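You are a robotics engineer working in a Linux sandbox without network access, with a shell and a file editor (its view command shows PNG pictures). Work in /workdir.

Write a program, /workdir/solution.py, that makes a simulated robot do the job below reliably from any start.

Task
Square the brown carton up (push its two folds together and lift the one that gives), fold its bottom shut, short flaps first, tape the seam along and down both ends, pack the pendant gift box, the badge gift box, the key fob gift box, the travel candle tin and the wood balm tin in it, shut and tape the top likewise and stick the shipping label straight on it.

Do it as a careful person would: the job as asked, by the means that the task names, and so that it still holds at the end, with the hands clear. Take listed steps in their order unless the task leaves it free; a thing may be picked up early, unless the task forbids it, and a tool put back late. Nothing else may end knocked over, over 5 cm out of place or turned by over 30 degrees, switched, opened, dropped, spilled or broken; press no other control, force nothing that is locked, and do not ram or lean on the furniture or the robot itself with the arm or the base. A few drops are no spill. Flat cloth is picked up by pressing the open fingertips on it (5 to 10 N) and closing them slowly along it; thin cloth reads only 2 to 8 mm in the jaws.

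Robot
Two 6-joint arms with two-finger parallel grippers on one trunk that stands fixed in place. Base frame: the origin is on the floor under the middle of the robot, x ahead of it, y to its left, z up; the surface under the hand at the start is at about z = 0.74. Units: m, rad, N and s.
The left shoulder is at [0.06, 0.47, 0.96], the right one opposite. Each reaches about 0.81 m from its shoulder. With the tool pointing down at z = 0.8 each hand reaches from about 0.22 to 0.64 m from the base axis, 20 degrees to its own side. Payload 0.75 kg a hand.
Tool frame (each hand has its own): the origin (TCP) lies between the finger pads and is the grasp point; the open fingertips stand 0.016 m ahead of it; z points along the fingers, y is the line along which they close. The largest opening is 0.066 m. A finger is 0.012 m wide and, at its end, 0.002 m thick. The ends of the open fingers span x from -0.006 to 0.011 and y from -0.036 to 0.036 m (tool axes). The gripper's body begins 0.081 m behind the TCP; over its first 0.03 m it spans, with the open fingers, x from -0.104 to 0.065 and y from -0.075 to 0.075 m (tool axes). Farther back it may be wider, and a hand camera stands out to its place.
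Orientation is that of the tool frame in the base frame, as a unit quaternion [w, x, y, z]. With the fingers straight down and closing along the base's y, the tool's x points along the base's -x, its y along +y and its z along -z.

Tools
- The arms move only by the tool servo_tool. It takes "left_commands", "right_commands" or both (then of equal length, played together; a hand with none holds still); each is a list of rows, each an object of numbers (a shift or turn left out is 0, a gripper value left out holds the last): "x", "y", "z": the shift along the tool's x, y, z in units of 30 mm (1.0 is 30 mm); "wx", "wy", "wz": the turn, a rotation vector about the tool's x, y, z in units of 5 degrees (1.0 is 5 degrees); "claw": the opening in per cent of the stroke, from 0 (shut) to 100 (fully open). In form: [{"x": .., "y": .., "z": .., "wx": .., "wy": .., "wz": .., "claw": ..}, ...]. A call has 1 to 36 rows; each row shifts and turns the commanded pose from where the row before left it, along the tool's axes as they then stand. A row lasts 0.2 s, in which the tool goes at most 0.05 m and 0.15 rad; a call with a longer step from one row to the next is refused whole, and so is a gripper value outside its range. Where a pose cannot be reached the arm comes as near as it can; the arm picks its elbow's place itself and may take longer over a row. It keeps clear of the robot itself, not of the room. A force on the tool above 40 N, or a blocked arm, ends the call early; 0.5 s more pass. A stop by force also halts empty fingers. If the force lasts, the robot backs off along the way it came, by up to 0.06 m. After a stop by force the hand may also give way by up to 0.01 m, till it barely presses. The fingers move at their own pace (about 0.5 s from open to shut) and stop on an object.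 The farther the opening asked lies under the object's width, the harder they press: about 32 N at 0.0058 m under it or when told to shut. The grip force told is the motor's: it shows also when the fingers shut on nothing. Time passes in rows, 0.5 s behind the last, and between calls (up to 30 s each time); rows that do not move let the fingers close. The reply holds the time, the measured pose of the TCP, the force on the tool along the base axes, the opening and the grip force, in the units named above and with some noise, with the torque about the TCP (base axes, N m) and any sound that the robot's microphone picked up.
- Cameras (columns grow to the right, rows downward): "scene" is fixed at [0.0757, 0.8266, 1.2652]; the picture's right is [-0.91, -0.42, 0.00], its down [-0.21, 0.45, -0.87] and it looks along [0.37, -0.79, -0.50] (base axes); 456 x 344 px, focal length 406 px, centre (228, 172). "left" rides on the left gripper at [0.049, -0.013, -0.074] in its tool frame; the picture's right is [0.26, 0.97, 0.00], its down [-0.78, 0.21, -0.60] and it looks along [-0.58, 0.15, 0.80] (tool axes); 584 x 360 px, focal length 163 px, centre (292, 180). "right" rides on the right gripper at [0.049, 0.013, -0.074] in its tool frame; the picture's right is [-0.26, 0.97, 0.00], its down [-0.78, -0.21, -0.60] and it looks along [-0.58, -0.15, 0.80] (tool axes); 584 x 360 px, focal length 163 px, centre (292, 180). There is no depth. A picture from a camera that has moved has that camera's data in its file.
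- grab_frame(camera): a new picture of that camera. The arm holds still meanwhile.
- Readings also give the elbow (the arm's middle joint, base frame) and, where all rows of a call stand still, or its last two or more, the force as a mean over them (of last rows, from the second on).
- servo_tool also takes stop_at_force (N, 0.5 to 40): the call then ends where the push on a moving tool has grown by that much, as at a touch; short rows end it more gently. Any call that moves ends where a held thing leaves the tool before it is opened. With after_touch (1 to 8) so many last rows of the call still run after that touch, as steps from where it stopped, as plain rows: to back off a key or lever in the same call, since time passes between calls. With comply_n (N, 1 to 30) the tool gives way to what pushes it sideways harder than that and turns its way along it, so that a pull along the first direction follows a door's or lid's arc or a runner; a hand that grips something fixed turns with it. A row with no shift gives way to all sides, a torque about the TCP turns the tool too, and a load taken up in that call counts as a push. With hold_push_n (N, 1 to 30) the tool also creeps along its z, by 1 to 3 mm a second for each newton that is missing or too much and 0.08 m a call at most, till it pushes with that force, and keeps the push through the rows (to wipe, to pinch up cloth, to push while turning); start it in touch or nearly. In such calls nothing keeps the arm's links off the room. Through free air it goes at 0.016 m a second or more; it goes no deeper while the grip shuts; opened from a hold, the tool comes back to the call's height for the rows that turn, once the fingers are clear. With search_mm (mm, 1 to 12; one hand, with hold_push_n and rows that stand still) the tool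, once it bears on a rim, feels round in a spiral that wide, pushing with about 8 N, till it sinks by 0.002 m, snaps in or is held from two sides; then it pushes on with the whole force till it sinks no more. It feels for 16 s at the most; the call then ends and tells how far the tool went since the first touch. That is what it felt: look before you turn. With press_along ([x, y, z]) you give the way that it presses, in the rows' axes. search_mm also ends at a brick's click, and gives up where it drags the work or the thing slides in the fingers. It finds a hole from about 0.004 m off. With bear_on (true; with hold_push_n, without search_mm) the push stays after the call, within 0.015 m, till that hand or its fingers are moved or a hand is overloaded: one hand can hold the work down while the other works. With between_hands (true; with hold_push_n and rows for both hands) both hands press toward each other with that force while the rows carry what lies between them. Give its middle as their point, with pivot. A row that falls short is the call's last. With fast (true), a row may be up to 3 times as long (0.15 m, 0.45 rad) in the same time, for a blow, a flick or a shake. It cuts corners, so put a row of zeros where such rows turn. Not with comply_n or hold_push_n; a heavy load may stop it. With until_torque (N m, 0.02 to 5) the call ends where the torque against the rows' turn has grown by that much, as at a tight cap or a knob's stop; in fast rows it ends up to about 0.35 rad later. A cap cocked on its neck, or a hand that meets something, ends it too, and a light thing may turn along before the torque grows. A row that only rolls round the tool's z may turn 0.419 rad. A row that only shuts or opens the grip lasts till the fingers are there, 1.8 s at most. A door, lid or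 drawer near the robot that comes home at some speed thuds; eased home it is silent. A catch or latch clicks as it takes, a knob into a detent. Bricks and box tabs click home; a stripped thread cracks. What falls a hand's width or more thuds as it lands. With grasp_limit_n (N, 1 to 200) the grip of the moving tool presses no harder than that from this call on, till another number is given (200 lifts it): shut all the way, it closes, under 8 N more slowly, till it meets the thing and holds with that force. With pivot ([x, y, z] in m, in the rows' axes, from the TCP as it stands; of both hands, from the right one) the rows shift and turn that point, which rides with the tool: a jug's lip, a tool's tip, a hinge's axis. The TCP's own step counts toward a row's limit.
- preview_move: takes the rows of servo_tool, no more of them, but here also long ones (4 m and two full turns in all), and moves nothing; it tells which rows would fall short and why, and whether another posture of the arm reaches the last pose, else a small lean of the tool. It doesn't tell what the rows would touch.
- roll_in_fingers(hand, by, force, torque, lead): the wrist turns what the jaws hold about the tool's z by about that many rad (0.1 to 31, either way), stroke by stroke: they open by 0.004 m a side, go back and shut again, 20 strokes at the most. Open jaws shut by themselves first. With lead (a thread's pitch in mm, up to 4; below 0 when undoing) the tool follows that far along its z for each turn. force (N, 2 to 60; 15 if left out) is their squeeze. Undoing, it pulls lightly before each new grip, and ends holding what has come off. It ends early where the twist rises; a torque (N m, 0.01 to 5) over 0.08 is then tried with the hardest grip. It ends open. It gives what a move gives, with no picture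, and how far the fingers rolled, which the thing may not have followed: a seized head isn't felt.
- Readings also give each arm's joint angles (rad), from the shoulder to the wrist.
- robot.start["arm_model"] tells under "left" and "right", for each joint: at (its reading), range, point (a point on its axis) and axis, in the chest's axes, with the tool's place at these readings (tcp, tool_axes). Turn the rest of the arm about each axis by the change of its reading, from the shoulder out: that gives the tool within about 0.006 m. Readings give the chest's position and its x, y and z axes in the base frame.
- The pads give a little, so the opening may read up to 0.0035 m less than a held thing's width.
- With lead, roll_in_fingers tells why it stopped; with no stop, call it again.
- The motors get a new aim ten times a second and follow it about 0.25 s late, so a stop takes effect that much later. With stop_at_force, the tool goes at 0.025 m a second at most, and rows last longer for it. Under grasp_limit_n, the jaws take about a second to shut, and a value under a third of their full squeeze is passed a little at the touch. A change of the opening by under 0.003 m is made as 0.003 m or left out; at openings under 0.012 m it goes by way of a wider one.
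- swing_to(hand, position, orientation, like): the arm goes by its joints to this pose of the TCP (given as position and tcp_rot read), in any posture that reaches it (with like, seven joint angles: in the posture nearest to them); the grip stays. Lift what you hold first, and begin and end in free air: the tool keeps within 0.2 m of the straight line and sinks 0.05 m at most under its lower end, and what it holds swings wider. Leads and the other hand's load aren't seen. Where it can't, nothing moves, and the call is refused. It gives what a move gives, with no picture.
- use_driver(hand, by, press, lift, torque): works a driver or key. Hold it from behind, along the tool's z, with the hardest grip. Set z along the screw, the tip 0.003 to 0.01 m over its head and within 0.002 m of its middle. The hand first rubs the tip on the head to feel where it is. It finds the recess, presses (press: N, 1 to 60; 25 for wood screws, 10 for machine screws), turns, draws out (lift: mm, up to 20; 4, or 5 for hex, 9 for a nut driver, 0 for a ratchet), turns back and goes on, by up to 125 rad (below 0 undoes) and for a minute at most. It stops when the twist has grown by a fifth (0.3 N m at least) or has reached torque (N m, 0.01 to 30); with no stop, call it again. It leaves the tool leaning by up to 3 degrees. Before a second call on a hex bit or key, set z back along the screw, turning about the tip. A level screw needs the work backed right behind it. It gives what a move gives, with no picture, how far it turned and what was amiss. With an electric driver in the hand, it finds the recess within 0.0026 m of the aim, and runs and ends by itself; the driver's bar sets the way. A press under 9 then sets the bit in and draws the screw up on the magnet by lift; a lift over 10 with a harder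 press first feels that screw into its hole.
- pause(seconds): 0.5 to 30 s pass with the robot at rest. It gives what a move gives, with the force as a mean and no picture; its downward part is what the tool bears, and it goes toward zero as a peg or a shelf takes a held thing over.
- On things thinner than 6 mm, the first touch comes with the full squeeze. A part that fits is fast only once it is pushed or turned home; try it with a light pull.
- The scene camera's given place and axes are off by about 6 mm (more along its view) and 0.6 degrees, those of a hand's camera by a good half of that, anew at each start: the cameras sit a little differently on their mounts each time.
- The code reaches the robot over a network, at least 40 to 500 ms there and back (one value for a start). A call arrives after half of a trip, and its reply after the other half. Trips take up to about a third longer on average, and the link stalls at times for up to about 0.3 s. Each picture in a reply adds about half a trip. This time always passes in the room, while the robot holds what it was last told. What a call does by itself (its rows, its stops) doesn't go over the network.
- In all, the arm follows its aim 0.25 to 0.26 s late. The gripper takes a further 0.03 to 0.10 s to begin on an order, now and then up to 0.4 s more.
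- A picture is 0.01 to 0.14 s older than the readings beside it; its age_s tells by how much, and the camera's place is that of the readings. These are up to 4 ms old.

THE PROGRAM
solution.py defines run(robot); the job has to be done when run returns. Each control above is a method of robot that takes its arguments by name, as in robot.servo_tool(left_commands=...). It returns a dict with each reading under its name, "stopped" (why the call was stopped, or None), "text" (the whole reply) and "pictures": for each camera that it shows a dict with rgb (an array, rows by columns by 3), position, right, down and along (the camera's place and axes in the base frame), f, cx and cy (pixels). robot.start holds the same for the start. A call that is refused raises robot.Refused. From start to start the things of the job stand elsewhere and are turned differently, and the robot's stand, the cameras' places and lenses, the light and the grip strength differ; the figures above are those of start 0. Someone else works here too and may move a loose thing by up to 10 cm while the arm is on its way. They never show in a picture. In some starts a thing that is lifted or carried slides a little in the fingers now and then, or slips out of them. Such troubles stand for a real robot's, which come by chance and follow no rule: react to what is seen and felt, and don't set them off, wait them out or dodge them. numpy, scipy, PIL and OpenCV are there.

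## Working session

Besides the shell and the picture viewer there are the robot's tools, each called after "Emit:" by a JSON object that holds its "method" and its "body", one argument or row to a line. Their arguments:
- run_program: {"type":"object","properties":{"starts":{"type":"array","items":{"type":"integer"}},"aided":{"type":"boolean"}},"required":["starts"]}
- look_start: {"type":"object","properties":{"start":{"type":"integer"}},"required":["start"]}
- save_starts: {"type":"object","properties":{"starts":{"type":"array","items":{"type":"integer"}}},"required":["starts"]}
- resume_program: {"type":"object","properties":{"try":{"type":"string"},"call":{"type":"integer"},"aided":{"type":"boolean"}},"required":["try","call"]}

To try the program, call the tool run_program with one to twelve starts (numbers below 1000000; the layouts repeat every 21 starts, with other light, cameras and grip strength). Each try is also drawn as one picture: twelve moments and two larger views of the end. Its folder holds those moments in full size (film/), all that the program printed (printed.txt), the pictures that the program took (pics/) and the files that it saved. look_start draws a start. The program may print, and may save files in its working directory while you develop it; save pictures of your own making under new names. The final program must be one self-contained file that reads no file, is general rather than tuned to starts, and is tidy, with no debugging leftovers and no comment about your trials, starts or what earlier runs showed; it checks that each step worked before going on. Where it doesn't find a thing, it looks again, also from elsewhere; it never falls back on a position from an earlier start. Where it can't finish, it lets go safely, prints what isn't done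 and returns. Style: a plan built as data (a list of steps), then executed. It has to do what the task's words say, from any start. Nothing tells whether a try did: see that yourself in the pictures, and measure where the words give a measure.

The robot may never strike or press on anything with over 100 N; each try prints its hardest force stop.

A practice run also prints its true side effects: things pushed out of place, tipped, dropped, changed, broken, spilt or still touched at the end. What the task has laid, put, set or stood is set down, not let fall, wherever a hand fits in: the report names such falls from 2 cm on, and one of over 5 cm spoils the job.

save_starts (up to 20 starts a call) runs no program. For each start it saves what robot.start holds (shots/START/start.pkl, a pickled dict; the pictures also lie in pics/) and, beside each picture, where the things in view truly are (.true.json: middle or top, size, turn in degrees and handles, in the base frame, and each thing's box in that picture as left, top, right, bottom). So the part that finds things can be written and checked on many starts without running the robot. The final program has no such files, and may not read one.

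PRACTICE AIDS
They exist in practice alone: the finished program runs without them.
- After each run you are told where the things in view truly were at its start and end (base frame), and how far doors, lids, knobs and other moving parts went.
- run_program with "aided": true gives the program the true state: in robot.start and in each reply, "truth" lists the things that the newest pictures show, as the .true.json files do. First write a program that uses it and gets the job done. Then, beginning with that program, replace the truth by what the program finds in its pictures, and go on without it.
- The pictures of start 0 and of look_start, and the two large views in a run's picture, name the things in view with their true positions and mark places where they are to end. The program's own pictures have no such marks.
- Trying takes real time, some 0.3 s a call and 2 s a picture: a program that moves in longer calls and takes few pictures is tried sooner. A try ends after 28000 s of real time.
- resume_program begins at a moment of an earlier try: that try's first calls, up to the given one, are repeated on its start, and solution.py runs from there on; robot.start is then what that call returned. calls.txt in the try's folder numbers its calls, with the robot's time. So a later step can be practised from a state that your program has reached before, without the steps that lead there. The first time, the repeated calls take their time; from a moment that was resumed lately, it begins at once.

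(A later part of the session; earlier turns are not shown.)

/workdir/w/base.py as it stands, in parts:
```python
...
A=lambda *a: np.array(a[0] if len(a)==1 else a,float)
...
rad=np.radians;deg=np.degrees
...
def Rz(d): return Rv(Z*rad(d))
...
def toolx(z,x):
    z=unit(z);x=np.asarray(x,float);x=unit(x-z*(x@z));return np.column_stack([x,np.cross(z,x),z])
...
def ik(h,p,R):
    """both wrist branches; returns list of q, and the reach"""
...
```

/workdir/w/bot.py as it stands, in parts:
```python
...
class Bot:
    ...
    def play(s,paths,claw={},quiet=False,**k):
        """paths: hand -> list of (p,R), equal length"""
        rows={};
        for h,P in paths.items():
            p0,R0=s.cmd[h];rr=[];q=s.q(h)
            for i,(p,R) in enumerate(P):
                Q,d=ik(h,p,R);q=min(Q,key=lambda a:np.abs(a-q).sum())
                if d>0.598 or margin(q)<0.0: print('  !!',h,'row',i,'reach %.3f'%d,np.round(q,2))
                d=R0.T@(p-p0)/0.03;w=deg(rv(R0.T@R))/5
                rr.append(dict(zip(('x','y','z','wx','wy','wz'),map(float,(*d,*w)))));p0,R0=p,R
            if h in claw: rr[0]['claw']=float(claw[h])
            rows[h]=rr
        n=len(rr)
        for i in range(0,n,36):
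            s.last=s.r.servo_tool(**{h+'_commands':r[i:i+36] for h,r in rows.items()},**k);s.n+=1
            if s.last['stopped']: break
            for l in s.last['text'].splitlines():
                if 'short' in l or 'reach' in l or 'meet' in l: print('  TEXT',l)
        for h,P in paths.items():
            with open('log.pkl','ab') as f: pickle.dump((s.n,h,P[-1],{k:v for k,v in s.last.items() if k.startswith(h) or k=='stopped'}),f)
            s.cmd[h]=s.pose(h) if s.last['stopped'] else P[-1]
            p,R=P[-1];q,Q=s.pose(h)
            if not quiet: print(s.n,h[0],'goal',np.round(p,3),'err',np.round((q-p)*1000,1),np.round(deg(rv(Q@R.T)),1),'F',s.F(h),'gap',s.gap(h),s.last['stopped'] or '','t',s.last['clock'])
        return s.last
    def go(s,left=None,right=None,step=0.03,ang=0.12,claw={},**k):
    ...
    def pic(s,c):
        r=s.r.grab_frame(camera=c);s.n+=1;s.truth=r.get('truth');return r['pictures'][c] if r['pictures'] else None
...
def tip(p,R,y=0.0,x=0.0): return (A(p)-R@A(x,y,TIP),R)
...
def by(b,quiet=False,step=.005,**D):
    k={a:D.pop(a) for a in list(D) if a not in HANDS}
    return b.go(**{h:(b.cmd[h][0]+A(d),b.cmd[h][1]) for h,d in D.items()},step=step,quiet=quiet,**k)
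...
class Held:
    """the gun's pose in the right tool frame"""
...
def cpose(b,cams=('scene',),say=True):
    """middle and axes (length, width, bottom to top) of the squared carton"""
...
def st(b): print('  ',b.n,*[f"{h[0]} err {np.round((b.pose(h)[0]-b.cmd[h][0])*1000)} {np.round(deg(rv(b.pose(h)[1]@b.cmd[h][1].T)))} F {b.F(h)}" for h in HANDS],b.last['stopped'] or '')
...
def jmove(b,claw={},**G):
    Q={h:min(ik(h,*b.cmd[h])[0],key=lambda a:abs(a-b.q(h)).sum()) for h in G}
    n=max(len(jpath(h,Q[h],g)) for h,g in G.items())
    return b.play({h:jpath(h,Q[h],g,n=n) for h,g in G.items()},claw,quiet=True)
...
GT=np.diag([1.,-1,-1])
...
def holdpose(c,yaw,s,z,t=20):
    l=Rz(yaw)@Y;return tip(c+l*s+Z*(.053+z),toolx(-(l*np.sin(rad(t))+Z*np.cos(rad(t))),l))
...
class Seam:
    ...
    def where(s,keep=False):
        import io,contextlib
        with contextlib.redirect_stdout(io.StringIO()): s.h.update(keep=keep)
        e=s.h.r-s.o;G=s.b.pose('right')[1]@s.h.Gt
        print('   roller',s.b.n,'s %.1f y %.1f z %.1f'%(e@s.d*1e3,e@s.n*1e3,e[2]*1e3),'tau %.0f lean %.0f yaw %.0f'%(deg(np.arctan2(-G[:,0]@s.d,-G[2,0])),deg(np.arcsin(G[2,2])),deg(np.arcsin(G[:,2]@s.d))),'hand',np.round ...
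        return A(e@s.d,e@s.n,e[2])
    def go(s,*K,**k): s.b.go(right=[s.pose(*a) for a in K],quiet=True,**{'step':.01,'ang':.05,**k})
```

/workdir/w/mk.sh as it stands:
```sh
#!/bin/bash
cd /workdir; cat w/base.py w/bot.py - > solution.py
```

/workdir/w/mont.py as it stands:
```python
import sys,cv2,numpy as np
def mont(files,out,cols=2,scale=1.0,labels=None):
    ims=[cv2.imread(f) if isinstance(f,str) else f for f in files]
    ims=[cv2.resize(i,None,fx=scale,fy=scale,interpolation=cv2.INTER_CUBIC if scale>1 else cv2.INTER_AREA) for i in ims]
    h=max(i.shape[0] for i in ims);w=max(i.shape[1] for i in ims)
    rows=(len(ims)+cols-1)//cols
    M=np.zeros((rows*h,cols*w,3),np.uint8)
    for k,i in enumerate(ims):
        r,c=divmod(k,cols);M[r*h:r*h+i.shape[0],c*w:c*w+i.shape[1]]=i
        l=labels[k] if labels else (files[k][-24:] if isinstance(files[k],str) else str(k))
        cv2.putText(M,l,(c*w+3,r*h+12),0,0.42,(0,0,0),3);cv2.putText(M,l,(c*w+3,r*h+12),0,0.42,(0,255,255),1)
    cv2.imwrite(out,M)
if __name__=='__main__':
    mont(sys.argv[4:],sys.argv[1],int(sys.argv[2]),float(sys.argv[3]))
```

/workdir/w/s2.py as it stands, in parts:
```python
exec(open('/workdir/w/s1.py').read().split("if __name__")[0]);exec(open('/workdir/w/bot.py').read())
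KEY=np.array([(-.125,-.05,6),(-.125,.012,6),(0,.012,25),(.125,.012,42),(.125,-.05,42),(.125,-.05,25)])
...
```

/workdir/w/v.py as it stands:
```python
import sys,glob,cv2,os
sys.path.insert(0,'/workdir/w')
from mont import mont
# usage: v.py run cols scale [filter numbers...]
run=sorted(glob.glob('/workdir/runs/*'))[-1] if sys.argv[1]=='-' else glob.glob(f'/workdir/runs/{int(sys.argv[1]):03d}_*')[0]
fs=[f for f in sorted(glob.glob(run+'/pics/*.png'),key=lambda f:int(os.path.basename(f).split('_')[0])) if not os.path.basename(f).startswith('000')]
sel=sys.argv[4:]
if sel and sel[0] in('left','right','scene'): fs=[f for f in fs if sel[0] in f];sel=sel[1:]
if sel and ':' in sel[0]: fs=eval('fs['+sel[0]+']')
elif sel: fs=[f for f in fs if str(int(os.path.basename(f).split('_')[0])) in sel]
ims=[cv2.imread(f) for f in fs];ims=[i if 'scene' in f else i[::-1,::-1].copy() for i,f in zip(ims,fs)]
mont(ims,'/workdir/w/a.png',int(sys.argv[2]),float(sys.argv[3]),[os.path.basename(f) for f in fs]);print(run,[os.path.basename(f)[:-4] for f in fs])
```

Emit:
{"method": "resume_program", "body": {
  "try": "037_start14",
  "call": 103,
  "aided": true
}}

```text
start 14: the program ran to its end; ended at 208 s after 31 calls; force stops 0; side effects: order carton back bottom is still touched; order carton front bottom is still touched; order gun is still touched; picture: runs/038_start14/film.png
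truly, at the start (base frame, m): brown carton middle [0.425, 0.105, 0.742], turned -90.0 degrees; pendant gift box middle [0.31, 0.295, 0.753], turned -86.0 degrees; brown carton inside top [0.38, 0.105, 0.818], turned -90.0 degrees; badge gift box middle [0.315, 0.39, 0.756], turned -96.0 degrees; key fob gift box middle [0.395, 0.3, 0.751], turned -93.0 degrees; travel candle tin middle [0.405, 0.4, 0.759], turned -90.0 degrees; wood balm tin middle [0.435, -0.39, 0.752], turned -90.0 degrees; shipping label middle [0.54, 0.34, 0.815], turned -90.0 degrees; brown carton back bottom flap middle [0.336, -0.045, 0.751], turned to 0.0 degrees (shut 90.0, open 0.0); brown carton right bottom flap middle [0.34, -0.08, 0.744], turned to -0.0 degrees (shut 90.0, open 0.0); brown carton front bottom flap middle [0.336, 0.105, 0.742], turned to 0.0 degrees (shut 90.0, open 0.0); brown carton back wall middle [0.425, -0.045, 0.751], turned to 178.0 degrees (shut 90.0, open 0.0); brown carton left bottom flap middle [0.34, 0.14, 0.748], turned to 0.0 degrees (shut 90.0, open 0.0); brown carton left wall middle [0.425, 0.14, 0.748], turned to 2.0 degrees (shut 90.0, open 0.0); brown carton back top flap middle [0.514, -0.045, 0.751], turned to 0.0 degrees (shut 90.0, open 0.0); label feeder middle [0.566, 0.34, 0.777], turned -90.0 degrees
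truly, at the end (base frame, m): brown carton middle [0.341, -0.107, 0.866], turned -56.0 degrees; pendant gift box middle [0.31, 0.295, 0.753], turned -86.0 degrees; brown carton inside top [0.405, -0.064, 0.911], turned -56.0 degrees; badge gift box middle [0.315, 0.39, 0.756], turned -96.0 degrees; key fob gift box middle [0.395, 0.301, 0.751], turned -92.0 degrees; travel candle tin middle [0.405, 0.4, 0.759], turned -90.0 degrees; wood balm tin middle [0.435, -0.39, 0.752], turned -90.0 degrees; shipping label middle [0.54, 0.34, 0.815], turned -90.0 degrees; brown carton left bottom flap middle [0.363, -0.006, 0.906], turned to 101.5 degrees (shut 90.0, open 0.0); brown carton left wall middle [0.343, 0.026, 0.866], turned to 87.4 degrees (shut 90.0, open 0.0); red tape gun middle [0.449, -0.127, 1.065], turned -51.0 degrees; brown carton front bottom flap middle [0.373, -0.086, 0.918], turned to 89.0 degrees (shut 90.0, open 0.0); brown carton back bottom flap middle [0.44, -0.047, 0.919], turned to 87.2 degrees (shut 90.0, open 0.0); brown carton back wall middle [0.472, -0.026, 0.866], turned to 92.6 degrees (shut 90.0, open 0.0); brown carton right bottom flap middle [0.45, -0.127, 0.905], turned to 101.7 degrees (shut 90.0, open 0.0); brown carton left top flap middle [0.343, 0.026, 0.782], turned to -0.0 degrees (shut 90.0, open 0.0)
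truly, parts that move: brown carton back bottom flap turns from 90 (shut) to 0 (open) degrees: 0 at the start, 0 to 87.2 on the way, 87.2 at the end; brown carton right bottom flap turns from 90 (shut) to 0 (open) degrees: -0 at the start, -0 to 101.8 on the way, 101.7 at the end; brown carton front bottom flap turns from 90 (shut) to 0 (open) degrees: 0 at the start, 0 to 89 on the way, 89 at the end; brown carton back wall turns from 90 (shut) to 0 (open) degrees: 178 at the start, 92.6 to 178 on the way, 92.6 at the end; brown carton left bottom flap turns from 90 (shut) to 0 (open) degrees: 0 at the start, 0 to 101.6 on the way, 101.5 at the end; brown carton left wall turns from 90 (shut) to 0 (open) degrees: 2 at the start, 2 to 87.4 on the way, 87.4 at the end; brown carton back top flap turns from 90 (shut) to 0 (open) degrees: 0 at the start, 0 to 0 on the way, 0 at the end; brown carton right wall turns from 90 (shut) to 0 (open) degrees: 87.4 at the start, 87.4 to 87.4 on the way, 87.4 at the end
   G 1 roller [ 0.512 -0.301  0.987] u [-0.07 -0.18 -0.98] w [-0.83 -0.53  0.16] in hand [193.  26.   1.] gap 0.0218 F [ 9.1  0.5 -3.6] [0.2, 0.06, 0.17] 
   >> 3 c [ 0.406 -0.066  0.866] l [-0.55  0.84  0.  ] h [-0.01  0.   -1.  ] wall 87.4 lb 101.6 fb 88.3 bb 86.4 rb 101.8
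  jseq [ 0.    0.    0.    0.03  0.   -0.01]
5 r swing [ 0.572 -0.385  1.205] reach 0.399 err [  2.    1.2 -10.4] [1.  1.6 0.3] [ 0.25 -0.1   1.9   0.7  -0.35 -0.8 ]  t 178.5
   q [ 0.25 -0.09  1.9   0.7  -0.34 -0.78]
   G 6 roller [ 0.579 -0.376  1.005] u [ 0.11 -0.19 -0.98] w [-0.99 -0.12 -0.09] in hand [187.  27.   3.] gap 0.0218 F [ 0.3 -1.3 -0.8] [0.12, 0.12, 0.14] 
   roller 8 s -163.0 y 1.4 z 27.7 tau 7 lean 1 yaw 1 hand [188.  31.   6.] F [ 0.5  0.4 -1.6]  
   roller 10 s -147.6 y 7.9 z -59.6 tau 5 lean 2 yaw -3 hand [189.  33.   3.] F [ 0.3 -1.7 -0.1]  
   roller 12 s -133.4 y 4.1 z -59.7 tau 5 lean 1 yaw 1 hand [188.  33.   6.] F [-1.2  0.7  0. ]  
   roller 14 s -119.0 y 8.4 z -61.6 tau 5 lean 1 yaw 0 hand [188.  33.   6.] F [ 0.2  1.6 -2.3]  
   >> 15 c [ 0.406 -0.066  0.866] l [-0.55  0.84  0.  ] h [-0.01  0.   -1.  ] wall 87.4 lb 101.6 fb 88.6 bb 86.8 rb 101.8
   roller 17 s -119.5 y 9.3 z -65.3 tau 7 lean 2 yaw 1 hand [188.  33.   6.] F [-2.6  4.9 -1.6]  
   >> 18 c [ 0.406 -0.066  0.866] l [-0.55  0.84  0.  ] h [-0.01  0.   -1.  ] wall 87.4 lb 101.6 fb 88.7 bb 86.9 rb 101.8
   roller 20 s -116.8 y 10.8 z -54.1 tau 7 lean 4 yaw 1 hand [188.  33.   6.] F [-1.7 -0.8 -9.7]  
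   >> 21 c [ 0.406 -0.066  0.866] l [-0.55  0.84  0.  ] h [-0.01  0.   -1.  ] wall 87.4 lb 101.6 fb 88.7 bb 86.9 rb 101.8
   roller 23 s -119.2 y 9.3 z -30.2 tau 7 lean 4 yaw 1 hand [188.  33.   6.] F [ -2.   -1.3 -10.1]  
   >> 24 c [ 0.406 -0.066  0.866] l [-0.55  0.84  0.  ] h [-0.01  0.   -1.  ] wall 87.4 lb 101.6 fb 88.7 bb 86.9 rb 101.8
   roller 26 s -118.1 y -3.5 z -9.9 tau 17 lean 2 yaw 1 hand [188.  33.   6.] F [-5.6  6.2 -3.6]  
   >> 27 c [ 0.406 -0.066  0.866] l [-0.55  0.84  0.  ] h [-0.01  0.   -1.  ] wall 87.4 lb 101.6 fb 88.9 bb 87.1 rb 101.8
   roller 29 s -113.2 y -16.5 z 3.8 tau 24 lean 2 yaw 2 hand [188.  33.   6.] F [-8.1  6.4 -3.2]  
   >> 31 c [ 0.406 -0.066  0.866] l [-0.55  0.83  0.01] h [-0.01  0.   -1.  ] wall 87.4 lb 101.5 fb 89 bb 87.2 rb 101.7
```

```bash
cd /workdir; python3 w/v.py - 3 1.0 scene; cp w/a.png w/b.png; python3 w/v.py - 2 1.0 right 5:
```

```text
/workdir/runs/038_start14 ['139_scene', '153_scene', '156_scene', '159_scene', '162_scene', '165_scene', '168_scene']
/workdir/runs/038_start14 ['152_right', '155_right', '158_right', '161_right', '164_right', '167_right']
```

View /workdir/w/b.png

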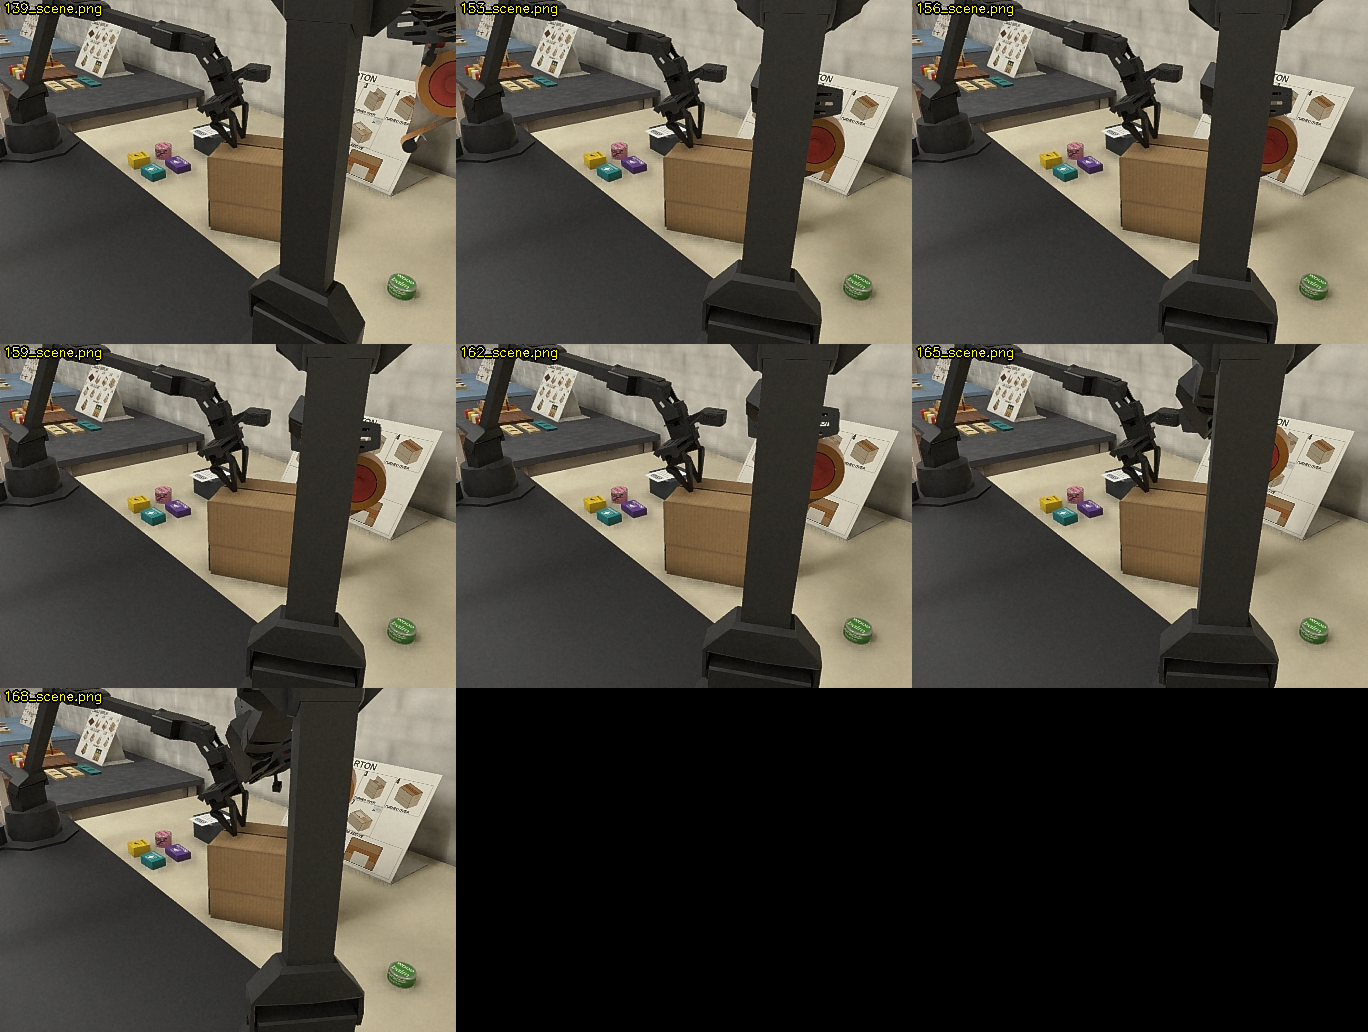

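View /workdir/w/a.png

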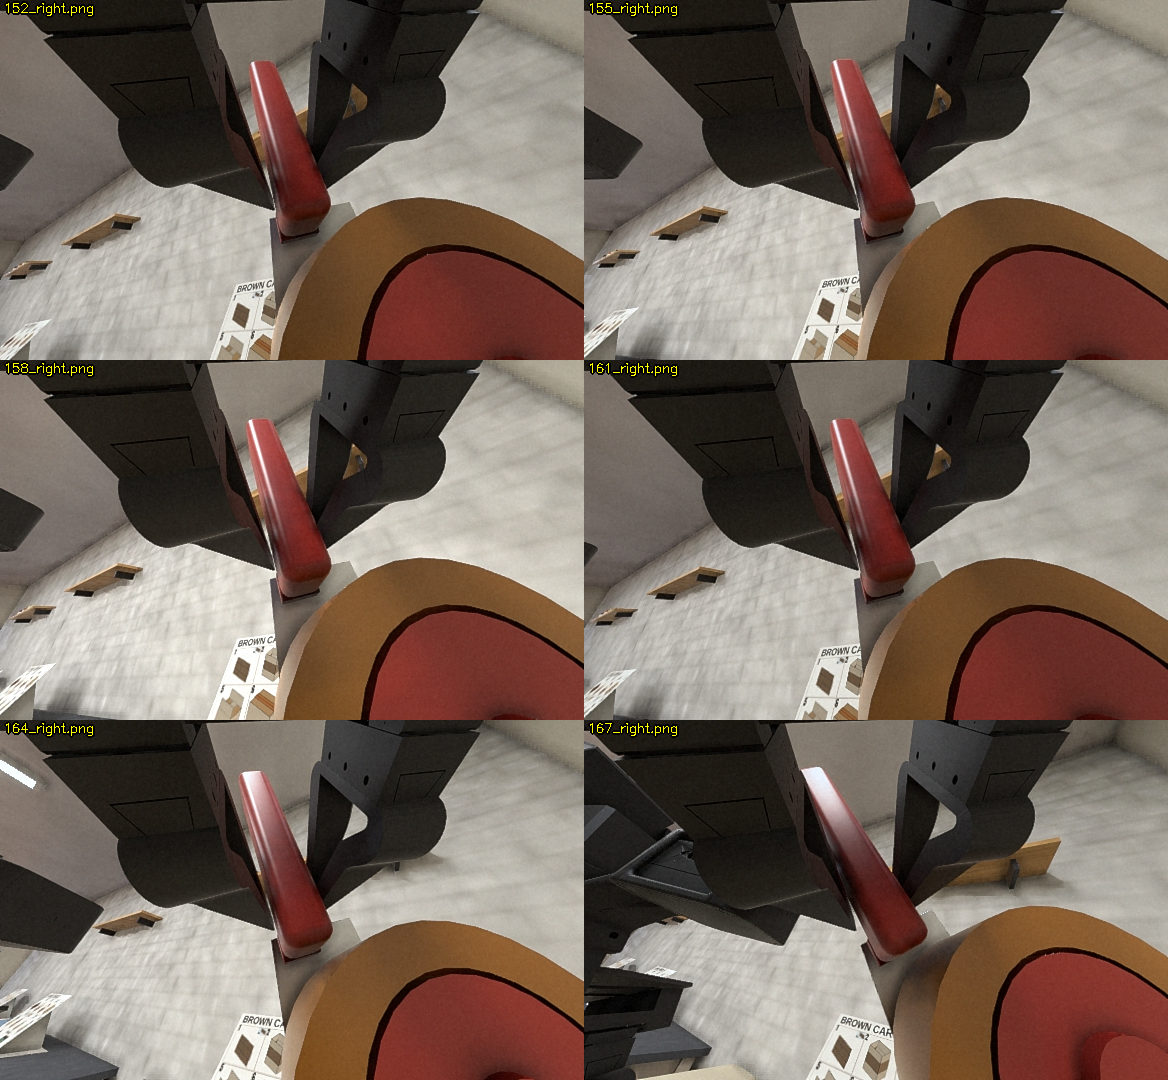

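View /workdir/runs/038_start14/film.png

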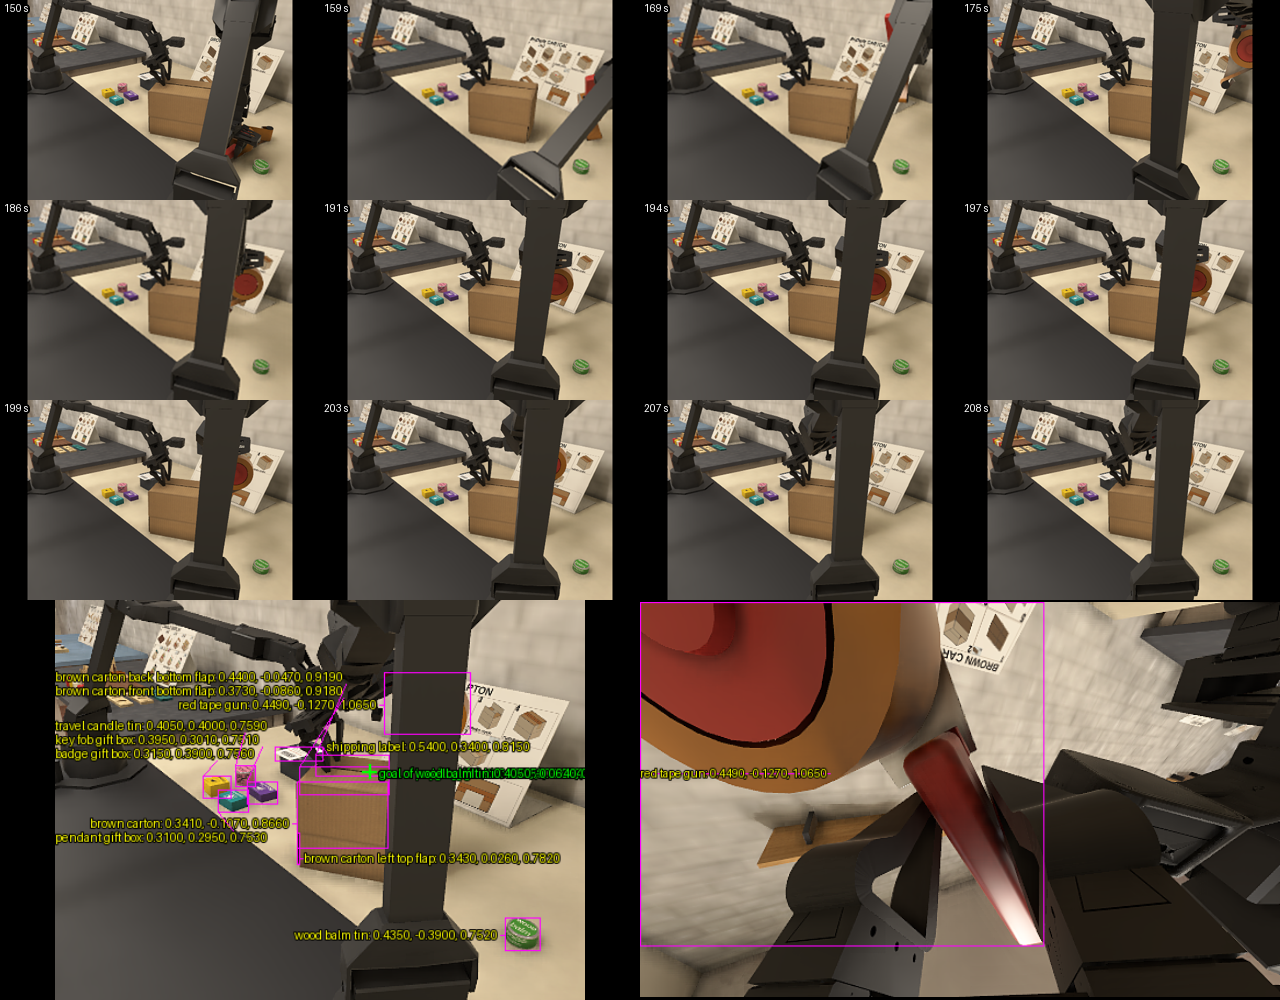

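```bash
cd /workdir; python3 w/v.py - 2 1.2 left; cat runs/038_start14/calls.txt | sed -n '100,135p' | tr '\n' ';'
```

```text
/workdir/runs/038_start14 ['140_left', '169_left']
100 166.3 s grab_frame;101 168.7 s servo_tool;102 169.1 s grab_frame;103 173.2 s servo_tool;104 173.8 s grab_frame;105 174.6 s grab_frame;106 175.3 s grab_frame;107 176.7 s servo_tool;108 178.5 s swing_to;109 178.9 s grab_frame;110 182.3 s servo_tool;111 182.7 s grab_frame;112 185.8 s servo_tool;113 186.3 s grab_frame;114 187.8 s servo_tool;115 188.3 s grab_frame;116 190.1 s servo_tool;117 190.5 s grab_frame;118 191.1 s grab_frame;119 192.6 s servo_tool;120 193.1 s grab_frame;121 193.8 s grab_frame;122 195.5 s servo_tool;123 196.0 s grab_frame;124 196.6 s grab_frame;125 198.4 s servo_tool;126 198.8 s grab_frame;127 199.4 s grab_frame;128 202.0 s servo_tool;129 202.4 s grab_frame;130 203.0 s grab_frame;131 205.8 s servo_tool;132 206.2 s grab_frame;133 206.9 s grab_frame;134 207.5 s grab_frame;
```

View /workdir/w/a.png

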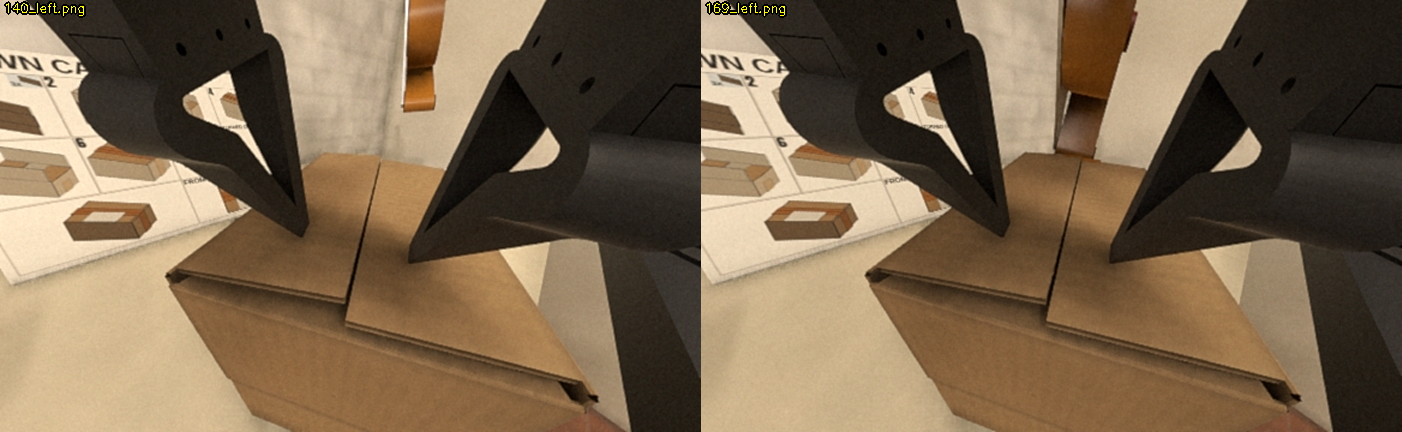

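```bash
cd /workdir; w/mk.sh <<'E'
def run(robot):
    b=Bot(robot);h=Held(b,GT)
    c,M=cpose(b,('scene','left'))
    S=Seam(b,h,c,M)
    b.go(left=[holdpose(c,34,.07,-.022,t) for t in(25,30,36)],quiet=True);st(b)
    b.pic('left');print(b.last['text'])
    S.go((-.118,-.04,4));S.where(True);b.pic('left')
    S.go((-.108,-.04,4));S.where(True);b.pic('left')
    S.go((-.112,0,4));S.where(True);b.pic('left')
    S.go((-.112,.02,4));S.where(True);b.pic('left')
    S.go((-.11,.035,6));S.where(True);b.pic('left')
    S.go((-.09,.03,10),(-.085,.0,12));S.where(True);b.pic('left')
    S.go((-.05,.0,14));S.where(True);b.pic('left')
    S.go((-.01,.0,14));S.where(True);cpose(b,('scene','left'));print(b.last['text'])
    by(b,left=[0,0,.05],quiet=True);cpose(b,('scene','left'))
E
```

```text
(no output)
```

Emit:
{"method": "resume_program", "body": {
  "try": "038_start14",
  "call": 114,
  "aided": true
}}

```text
start 14: the program ran to its end; ended at 221 s after 33 calls; force stops 0; side effects: order gun is still touched; picture: runs/039_start14/film.png
truly, at the start (base frame, m): brown carton middle [0.425, 0.105, 0.742], turned -90.0 degrees; pendant gift box middle [0.31, 0.295, 0.753], turned -86.0 degrees; brown carton inside top [0.38, 0.105, 0.818], turned -90.0 degrees; badge gift box middle [0.315, 0.39, 0.756], turned -96.0 degrees; key fob gift box middle [0.395, 0.3, 0.751], turned -93.0 degrees; travel candle tin middle [0.405, 0.4, 0.759], turned -90.0 degrees; wood balm tin middle [0.435, -0.39, 0.752], turned -90.0 degrees; shipping label middle [0.54, 0.34, 0.815], turned -90.0 degrees; brown carton back bottom flap middle [0.336, -0.045, 0.751], turned to 0.0 degrees (shut 90.0, open 0.0); brown carton right bottom flap middle [0.34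, -0.08, 0.744], turned to -0.0 degrees (shut 90.0, open 0.0); brown carton front bottom flap middle [0.336, 0.105, 0.742], turned to 0.0 degrees (shut 90.0, open 0.0); brown carton back wall middle [0.425, -0.045, 0.751], turned to 178.0 degrees (shut 90.0, open 0.0); brown carton left bottom flap middle [0.34, 0.14, 0.748], turned to 0.0 degrees (shut 90.0, open 0.0); brown carton left wall middle [0.425, 0.14, 0.748], turned to 2.0 degrees (shut 90.0, open 0.0); brown carton back top flap middle [0.514, -0.045, 0.751], turned to 0.0 degrees (shut 90.0, open 0.0); label feeder middle [0.566, 0.34, 0.777], turned -90.0 degrees
truly, at the end (base frame, m): brown carton middle [0.345, -0.113, 0.866], turned -55.0 degrees; pendant gift box middle [0.31, 0.295, 0.753], turned -86.0 degrees; brown carton inside top [0.408, -0.069, 0.911], turned -55.0 degrees; badge gift box middle [0.315, 0.39, 0.756], turned -96.0 degrees; key fob gift box middle [0.395, 0.301, 0.751], turned -92.0 degrees; travel candle tin middle [0.405, 0.4, 0.759], turned -90.0 degrees; wood balm tin middle [0.435, -0.39, 0.752], turned -90.0 degrees; shipping label middle [0.54, 0.34, 0.815], turned -90.0 degrees; brown carton left bottom flap middle [0.365, -0.011, 0.902], turned to 107.4 degrees (shut 90.0, open 0.0); brown carton left wall middle [0.345, 0.02, 0.866], turned to 87.7 degrees (shut 90.0, open 0.0); red tape gun middle [0.426, -0.104, 1.08], turned -59.0 degrees; brown carton front bottom flap middle [0.376, -0.091, 0.917], turned to 90.8 degrees (shut 90.0, open 0.0); brown carton back bottom flap middle [0.443, -0.052, 0.917], turned to 90.6 degrees (shut 90.0, open 0.0); brown carton back wall middle [0.474, -0.029, 0.866], turned to 92.3 degrees (shut 90.0, open 0.0); brown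 carton left top flap middle [0.345, 0.02, 0.782], turned to -0.0 degrees (shut 90.0, open 0.0); brown carton front top flap middle [0.346, -0.113, 0.778], turned to 0.9 degrees (shut 90.0, open 0.0)
truly, parts that move: brown carton back bottom flap turns from 90 (shut) to 0 (open) degrees: 0 at the start, 0 to 90.6 on the way, 90.6 at the end; brown carton right bottom flap turns from 90 (shut) to 0 (open) degrees: -0 at the start, -0 to 101.8 on the way, 101.7 at the end; brown carton front bottom flap turns from 90 (shut) to 0 (open) degrees: 0 at the start, 0 to 90.8 on the way, 90.8 at the end; brown carton back wall turns from 90 (shut) to 0 (open) degrees: 178 at the start, 92.3 to 178 on the way, 92.3 at the end; brown carton left bottom flap turns from 90 (shut) to 0 (open) degrees: 0 at the start, 0 to 107.5 on the way, 107.4 at the end; brown carton left wall turns from 90 (shut) to 0 (open) degrees: 2 at the start, 2 to 87.7 on the way, 87.7 at the end; brown carton back top flap turns from 90 (shut) to 0 (open) degrees: 0 at the start, 0 to 0 on the way, 0 at the end; brown carton left top flap turns from 90 (shut) to 0 (open) degrees: -0 at the start, -0 to -0 on the way, -0 at the end
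: [1.005, 0.387, 0.0, 1.607, -0.045, 0.464, 0.077]
left_elbow: [0.1499, 0.328, 1.2149]
right_position: [0.503, -0.2013, 1.0462]
right_tcp_rot: [0.65, -0.174, 0.725, 0.15]
right_wrist_force: [0.4, -1.6, -2.0]
right_ft_torque: [0.01, 0.19, 0.07]
right_finger_gap: 0.0218
right_grip_force: 20.7
right_joint angles: [0.597, 0.086, 0.0, 2.152, 0.251, -0.567, -0.208]
right_elbow: [0.13, -0.4219, 1.2539]
left joints allow a turn about the tool's z of: [3.142, -2.967]
chest position: [-0.0002, 0.0003, 0.96]
chest axes: [[1.0, 0.0, 0.0004], [0.0, 1.0, -0.0003], [-0.0004, 0.0003, 1.0]]
stops so far: 2, the hardest at 44 N
   roller 7 s -127.0 y 6.1 z -58.8 tau 5 lean 2 yaw 1 hand [188.  32.   6.] F [-1.5 -0.5 -9.4]  
   roller 10 s -126.6 y 2.8 z -59.3 tau 6 lean 2 yaw 1 hand [188.  32.   6.] F [-1.6 -0.8 -9. ]  
   roller 13 s -125.8 y 3.3 z -21.3 tau 6 lean 2 yaw 1 hand [188.  32.   6.] F [-0.8 -1.2 -9.6]  
   roller 16 s -125.1 y 2.1 z -1.2 tau 5 lean 2 yaw 1 hand [188.  32.   6.] F [-0.6 -0.6 -8.7]  
   roller 19 s -117.4 y 1.9 z 14.6 tau 6 lean 2 yaw 0 hand [188.  32.   6.] F [ 0.8 -1.6 -8.6]  
   roller 22 s -92.8 y -5.5 z 15.0 tau 12 lean -2 yaw 1 hand [188.  32.   6.] F [-0.6 -0.1  6.9]  
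   roller 25 s -74.3 y -0.3 z 13.4 tau 17 lean -1 yaw 1 hand [188.  32.   6.] F [-3.8  3.7  6.3]  
   roller 28 s -33.8 y 3.2 z 13.3 tau 17 lean -1 yaw 1 hand [188.  32.   6.] F [-3.7  4.1  5. ]  
   >> 30 c [ 0.409 -0.073  0.866] l [-0.56  0.83  0.  ] h [-0.01  0.   -1.  ] wall 87.7 lb 107.5 fb 90.8 bb 90.6 ft 1.1
clock: 214.9
left_position: [0.3676, -0.0072, 0.9368]
left_tcp_rot: [0.298, 0.433, 0.836, -0.162]
left_wrist_force: [-1.9, 2.9, 25.2]
left_ft_torque: [-0.13, 0.29, 0.01]
left_finger_gap: 0.0548
left_grip_force: 0.1
left_joint angles: [1.005, 0.386, 0.0, 1.614, -0.049, 0.452, 0.087]
left_elbow: [0.1501, 0.3279, 1.2158]
right_position: [0.4217, -0.0764, 1.1182]
right_tcp_rot: [0.686, -0.239, 0.682, 0.083]
right_wrist_force: [-1.4, -5.3, 5.0]
right_ft_torque: [-0.4, -0.04, 0.2]
right_finger_gap: 0.0218
right_grip_force: 20.8
right_joint angles: [1.031, 0.082, 0.0, 1.925, 1.047, -0.677, -1.121]
right_elbow: [0.103, -0.3978, 1.2541]
right joints allow a turn about the tool's z of: [4.014, -1.92]
chest position: [-0.0002, 0.0002, 0.96]
chest axes: [[1.0, 0.0, 0.0004], [0.0, 1.0, -0.0001], [-0.0004, 0.0001, 1.0]]
heard: rip
stops so far: 2, the hardest at 44 N
   >> 33 c [ 0.408 -0.071  0.866] l [-0.56  0.83  0.  ] h [-0.01  0.   -1.  ] wall 87.7 lb 107.5 fb 90.8 bb 90.6
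```

```bash
cd /workdir; python3 w/v.py - 3 0.9 left 2:
```

```text
/workdir/runs/039_start14 ['160_left', '163_left', '167_left', '170_left', '173_left', '176_left', '180_left', '184_left', '187_left']
```

View /workdir/w/a.png

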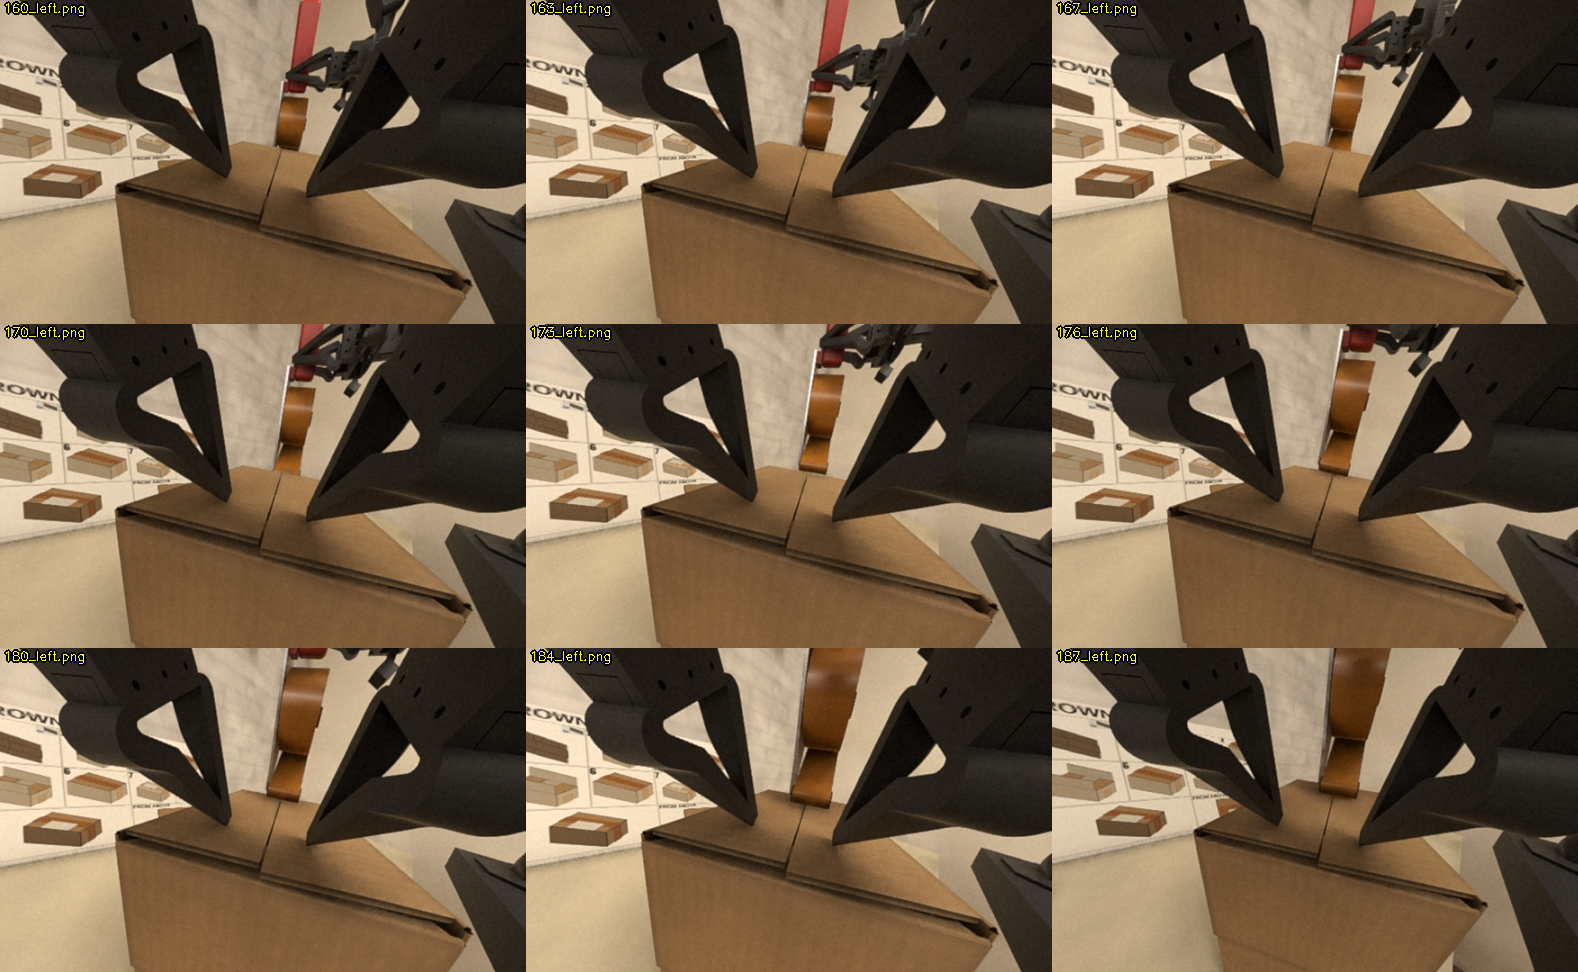

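```bash
cd /workdir; python3 - <<'E'
s=open('w/bot.py').read()
s=s.replace("            if s.last['stopped']: break\n","            for l in s.last['text'].splitlines():\n                if l.startswith('heard'): print('  ',s.n,l)\n            if s.last['stopped']: break\n")
open('w/bot.py','w').write(s)
E
cat >> w/bot.py <<'E'
def sidehold(c,yaw,s,lat,z,az=70,t=42):
    Q=Rz(yaw);zt=-(Rz(az)@X*np.sin(rad(t))+Z*np.cos(rad(t)))
    return tip(c+Q@A(lat,s,.053+z),toolx(zt,-Q@X))
E
python3 - <<'E'
exec(open('/workdir/w/base.py').read());exec(open('/workdir/w/bot.py').read())
c=A(.409,-.071,.866)
for az,t in((85,50),(70,42),(60,35),(70,55)):
  for s in(0,-.05):
    g=sidehold(c,34,s,.055,0,az,t);Q,d=ik('left',*g);print(az,t,s,np.round(Q[0],2),round(d,3))
E
cat runs/039_start14/calls.txt | tail -8 | tr '\n' ';'
```

```text
85 50 0 [0.7  0.74 1.11 0.9  0.93 0.66] 0.544
85 50 -0.05 [0.72 0.99 0.63 0.78 1.06 0.88] 0.592
70 42 0 [0.7  0.97 0.61 0.7  1.33 1.06] 0.593
70 42 -0.05 [0.72 1.18 0.2  0.68 1.47 1.2 ] 0.64
60 35 0 [0.72 1.15 0.2  0.6  1.64 1.32] 0.624
60 35 -0.05 [0.74 1.17 0.2  0.59 1.61 1.33] 0.671
70 55 0 [0.65 0.92 0.82 0.98 1.23 0.7 ] 0.576
70 55 -0.05 [0.67 1.24 0.2  0.91 1.39 0.97] 0.624
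140 212.9 s grab_frame;141 214.9 s servo_tool;142 215.3 s grab_frame;143 216.0 s grab_frame;144 216.6 s grab_frame;145 219.8 s servo_tool;146 220.2 s grab_frame;147 220.8 s grab_frame;
```

```bash
cd /workdir; w/mk.sh <<'E'
def run(robot):
    b=Bot(robot);h=Held(b,GT)
    c,M=cpose(b,('scene','left'))
    S=Seam(b,h,c,M);yaw=34
    g=sidehold(c,yaw,.02,.06,.06,85,48)
    b.go(left=(b.cmd['left'][0]+A(.03,.06,.03),None),quiet=True,claw={'left':0})
    jmove(b,left=g);b.pic('left')
    b.go(left=sidehold(c,yaw,.02,.06,-.018,85,48),quiet=True,step=.01);st(b);b.pic('left')
    S.go((.04,.0,22));S.where();cpose(b,('scene','left'))
    S.go((.11,.0,32));S.where(True);cpose(b,('scene','left'))
    S.go((.135,.005,38));S.where(True);b.pic('left')
    S.go((.15,.005,40),(.14,-.02,42));S.where(True);b.pic('left')
    S.go((.115,-.03,42));S.where(True);b.pic('left')
    S.go((.112,-.055,42));S.where(True);cpose(b,('scene','left'))
    for t in(34,28,22,16):
        S.go((.112,-.055,t));S.where(True)
    cpose(b,('scene','left'))
E
```

```text
(no output)
```

Emit:
{"method": "resume_program", "body": {
  "try": "039_start14",
  "call": 145,
  "aided": true
}}

```text
start 14: the program ran to its end; ended at 264 s after 39 calls; force stops 0; side effects: order carton back bottom is still touched; order gun is still touched; picture: runs/040_start14/film.png
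truly, at the start (base frame, m): brown carton middle [0.425, 0.105, 0.742], turned -90.0 degrees; pendant gift box middle [0.31, 0.295, 0.753], turned -86.0 degrees; brown carton inside top [0.38, 0.105, 0.818], turned -90.0 degrees; badge gift box middle [0.315, 0.39, 0.756], turned -96.0 degrees; key fob gift box middle [0.395, 0.3, 0.751], turned -93.0 degrees; travel candle tin middle [0.405, 0.4, 0.759], turned -90.0 degrees; wood balm tin middle [0.435, -0.39, 0.752], turned -90.0 degrees; shipping label middle [0.54, 0.34, 0.815], turned -90.0 degrees; brown carton back bottom flap middle [0.336, -0.045, 0.751], turned to 0.0 degrees (shut 90.0, open 0.0); brown carton right bottom flap middle [0.34, -0.08, 0.744], turned to -0.0 degrees (shut 90.0, open 0.0); brown carton front bottom flap middle [0.336, 0.105, 0.742], turned to 0.0 degrees (shut 90.0, open 0.0); brown carton back wall middle [0.425, -0.045, 0.751], turned to 178.0 degrees (shut 90.0, open 0.0); brown carton left bottom flap middle [0.34, 0.14, 0.748], turned to 0.0 degrees (shut 90.0, open 0.0); brown carton left wall middle [0.425, 0.14, 0.748], turned to 2.0 degrees (shut 90.0, open 0.0); brown carton back top flap middle [0.514, -0.045, 0.751], turned to 0.0 degrees (shut 90.0, open 0.0); label feeder middle [0.566, 0.34, 0.777], turned -90.0 degrees
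truly, at the end (base frame, m): brown carton middle [0.345, -0.114, 0.866], turned -55.0 degrees; pendant gift box middle [0.31, 0.295, 0.753], turned -86.0 degrees; brown carton inside top [0.408, -0.069, 0.911], turned -55.0 degrees; badge gift box middle [0.315, 0.39, 0.756], turned -96.0 degrees; key fob gift box middle [0.395, 0.301, 0.751], turned -92.0 degrees; travel candle tin middle [0.405, 0.4, 0.759], turned -90.0 degrees; wood balm tin middle [0.435, -0.39, 0.752], turned -90.0 degrees; brown carton back bottom flap middle [0.443, -0.052, 0.917], turned to 90.6 degrees (shut 90.0, open 0.0); brown carton back wall middle [0.474, -0.03, 0.866], turned to 92.3 degrees (shut 90.0, open 0.0); red tape gun middle [0.317, 0.041, 1.001], turned -47.0 degrees; brown carton left bottom flap middle [0.365, -0.012, 0.905], turned to 102.7 degrees (shut 90.0, open 0.0); brown carton front bottom flap middle [0.377, -0.092, 0.917], turned to 90.7 degrees (shut 90.0, open 0.0); brown carton right bottom flap middle [0.454, -0.132, 0.905], turned to 101.7 degrees (shut 90.0, open 0.0); brown carton left wall middle [0.345, 0.02, 0.866], turned to 87.7 degrees (shut 90.0, open 0.0); brown carton right wall middle [0.474, -0.163, 0.866], turned to 87.7 degrees (shut 90.0, open 0.0); brown carton left top flap middle [0.345, 0.02, 0.782], turned to -0.0 degrees (shut 90.0, open 0.0)
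truly, parts that move: brown carton back bottom flap turns from 90 (shut) to 0 (open) degrees: 0 at the start, 0 to 90.6 on the way, 90.6 at the end; brown carton right bottom flap turns from 90 (shut) to 0 (open) degrees: -0 at the start, -0 to 101.8 on the way, 101.7 at the end; brown carton front bottom flap turns from 90 (shut) to 0 (open) degrees: 0 at the start, 0 to 90.8 on the way, 90.7 at the end; brown carton back wall turns from 90 (shut) to 0 (open) degrees: 178 at the start, 92.3 to 178 on the way, 92.3 at the end; brown carton left bottom flap turns from 90 (shut) to 0 (open) degrees: 0 at the start, 0 to 107.5 on the way, 102.7 at the end; brown carton left wall turns from 90 (shut) to 0 (open) degrees: 2 at the start, 2 to 87.7 on the way, 87.7 at the end; brown carton back top flap turns from 90 (shut) to 0 (open) degrees: 0 at the start, 0 to 0 on the way, 0 at the end; brown carton left top flap turns from 90 (shut) to 0 (open) degrees: -0 at the start, -0 to -0 on the way, -0 at the end
   G 1 roller [ 0.421 -0.095  0.932] u [ 0.17 -0.28 -0.94] w [-0.86 -0.51 -0.  ] in hand [186.  21.  -1.] gap 0.0218 F [-0.4 -4.4  4.4] [-0.35, -0.1, 0.11] 
   >> 3 c [ 0.409 -0.071  0.866] l [-0.56  0.83  0.01] h [-0.01  0.   -1.  ] wall 87.7 lb 107.3 fb 90.8 bb 90.6 rb 101.7
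   7 l err [-0. -4. 21.] [-1. -1. -1.] F [ 0.  -0.2  6.1] r err [0. 0. 0.] [0. 0. 0.] F [-0.4 -3.4  4.3] 
   9 heard: rip
   roller 10 s 12.7 y -0.2 z 11.1 tau 31 lean 0 yaw 1 hand [184.  -1.  -1.] F [-4.   3.9  4.6]  
   >> 12 c [ 0.408 -0.071  0.866] l [-0.56  0.83  0.  ] h [-0.01  0.   -1.  ] wall 87.7 bb 90.6 lb 105.2 fb 90.7
   13 heard: rip, rip
   roller 14 s 94.4 y -0.4 z 10.7 tau 34 lean -0 yaw -0 hand [184.  -1.  -1.] F [-6.1  4.   4.8]  
   >> 16 c [ 0.409 -0.071  0.866] l [-0.57  0.82 -0.  ] h [-0. -0. -1.] wall 87.7 bb 90.6 lb 104.9 fb 90.7 rb 101.7
   17 heard: rip
   roller 18 s 183.4 y 1.2 z -20.0 tau 36 lean 2 yaw -1 hand [184.  -1.  -1.] F [-6.9  5.7 -3.5]  
   roller 21 s 192.9 y -2.1 z -41.7 tau 39 lean 1 yaw -1 hand [184.  -1.  -1.] F [ 0.4 -0.  -1.2]  
   roller 24 s 162.8 y -1.1 z -72.7 tau 40 lean 3 yaw -0 hand [184.  -1.  -1.] F [ 8.3 -7.  -6.8]  
   roller 27 s 164.8 y -2.1 z -79.2 tau 39 lean 1 yaw -1 hand [184.  -1.  -1.] F [ 1.8 -0.5 -2.1]  
   >> 29 c [ 0.409 -0.071  0.866] l [-0.57  0.82  0.  ] h [-0.  0. -1.] wall 87.7 bb 90.6 lb 103.2 fb 90.7 rb 101.7
   30 heard: snap
   roller 31 s 181.8 y 8.4 z -83.4 tau 32 lean 2 yaw -2 hand [184.  -1.  -1.] F [10.6 -7.  -4. ]  
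   roller 33 s 187.6 y 9.9 z -74.2 tau 26 lean 1 yaw -2 hand [184.  -1.  -1.] F [10.4 -4.2 -2.7]  
   roller 35 s 195.5 y 11.9 z -65.3 tau 19 lean 1 yaw -3 hand [184.  -1.  -1.] F [10.4 -4.9 -0.3]  
   roller 37 s 200.6 y 12.1 z -54.5 tau 13 lean -0 yaw -3 hand [184.  -1.  -1.] F [11.5 -3.7  2. ]  
   >> 39 c [ 0.409 -0.072  0.866] l [-0.57  0.82  0.  ] h [-0.  0. -1.] wall 87.7 bb 90.6 lb 102.7 fb 90.7 rb 101.7
```

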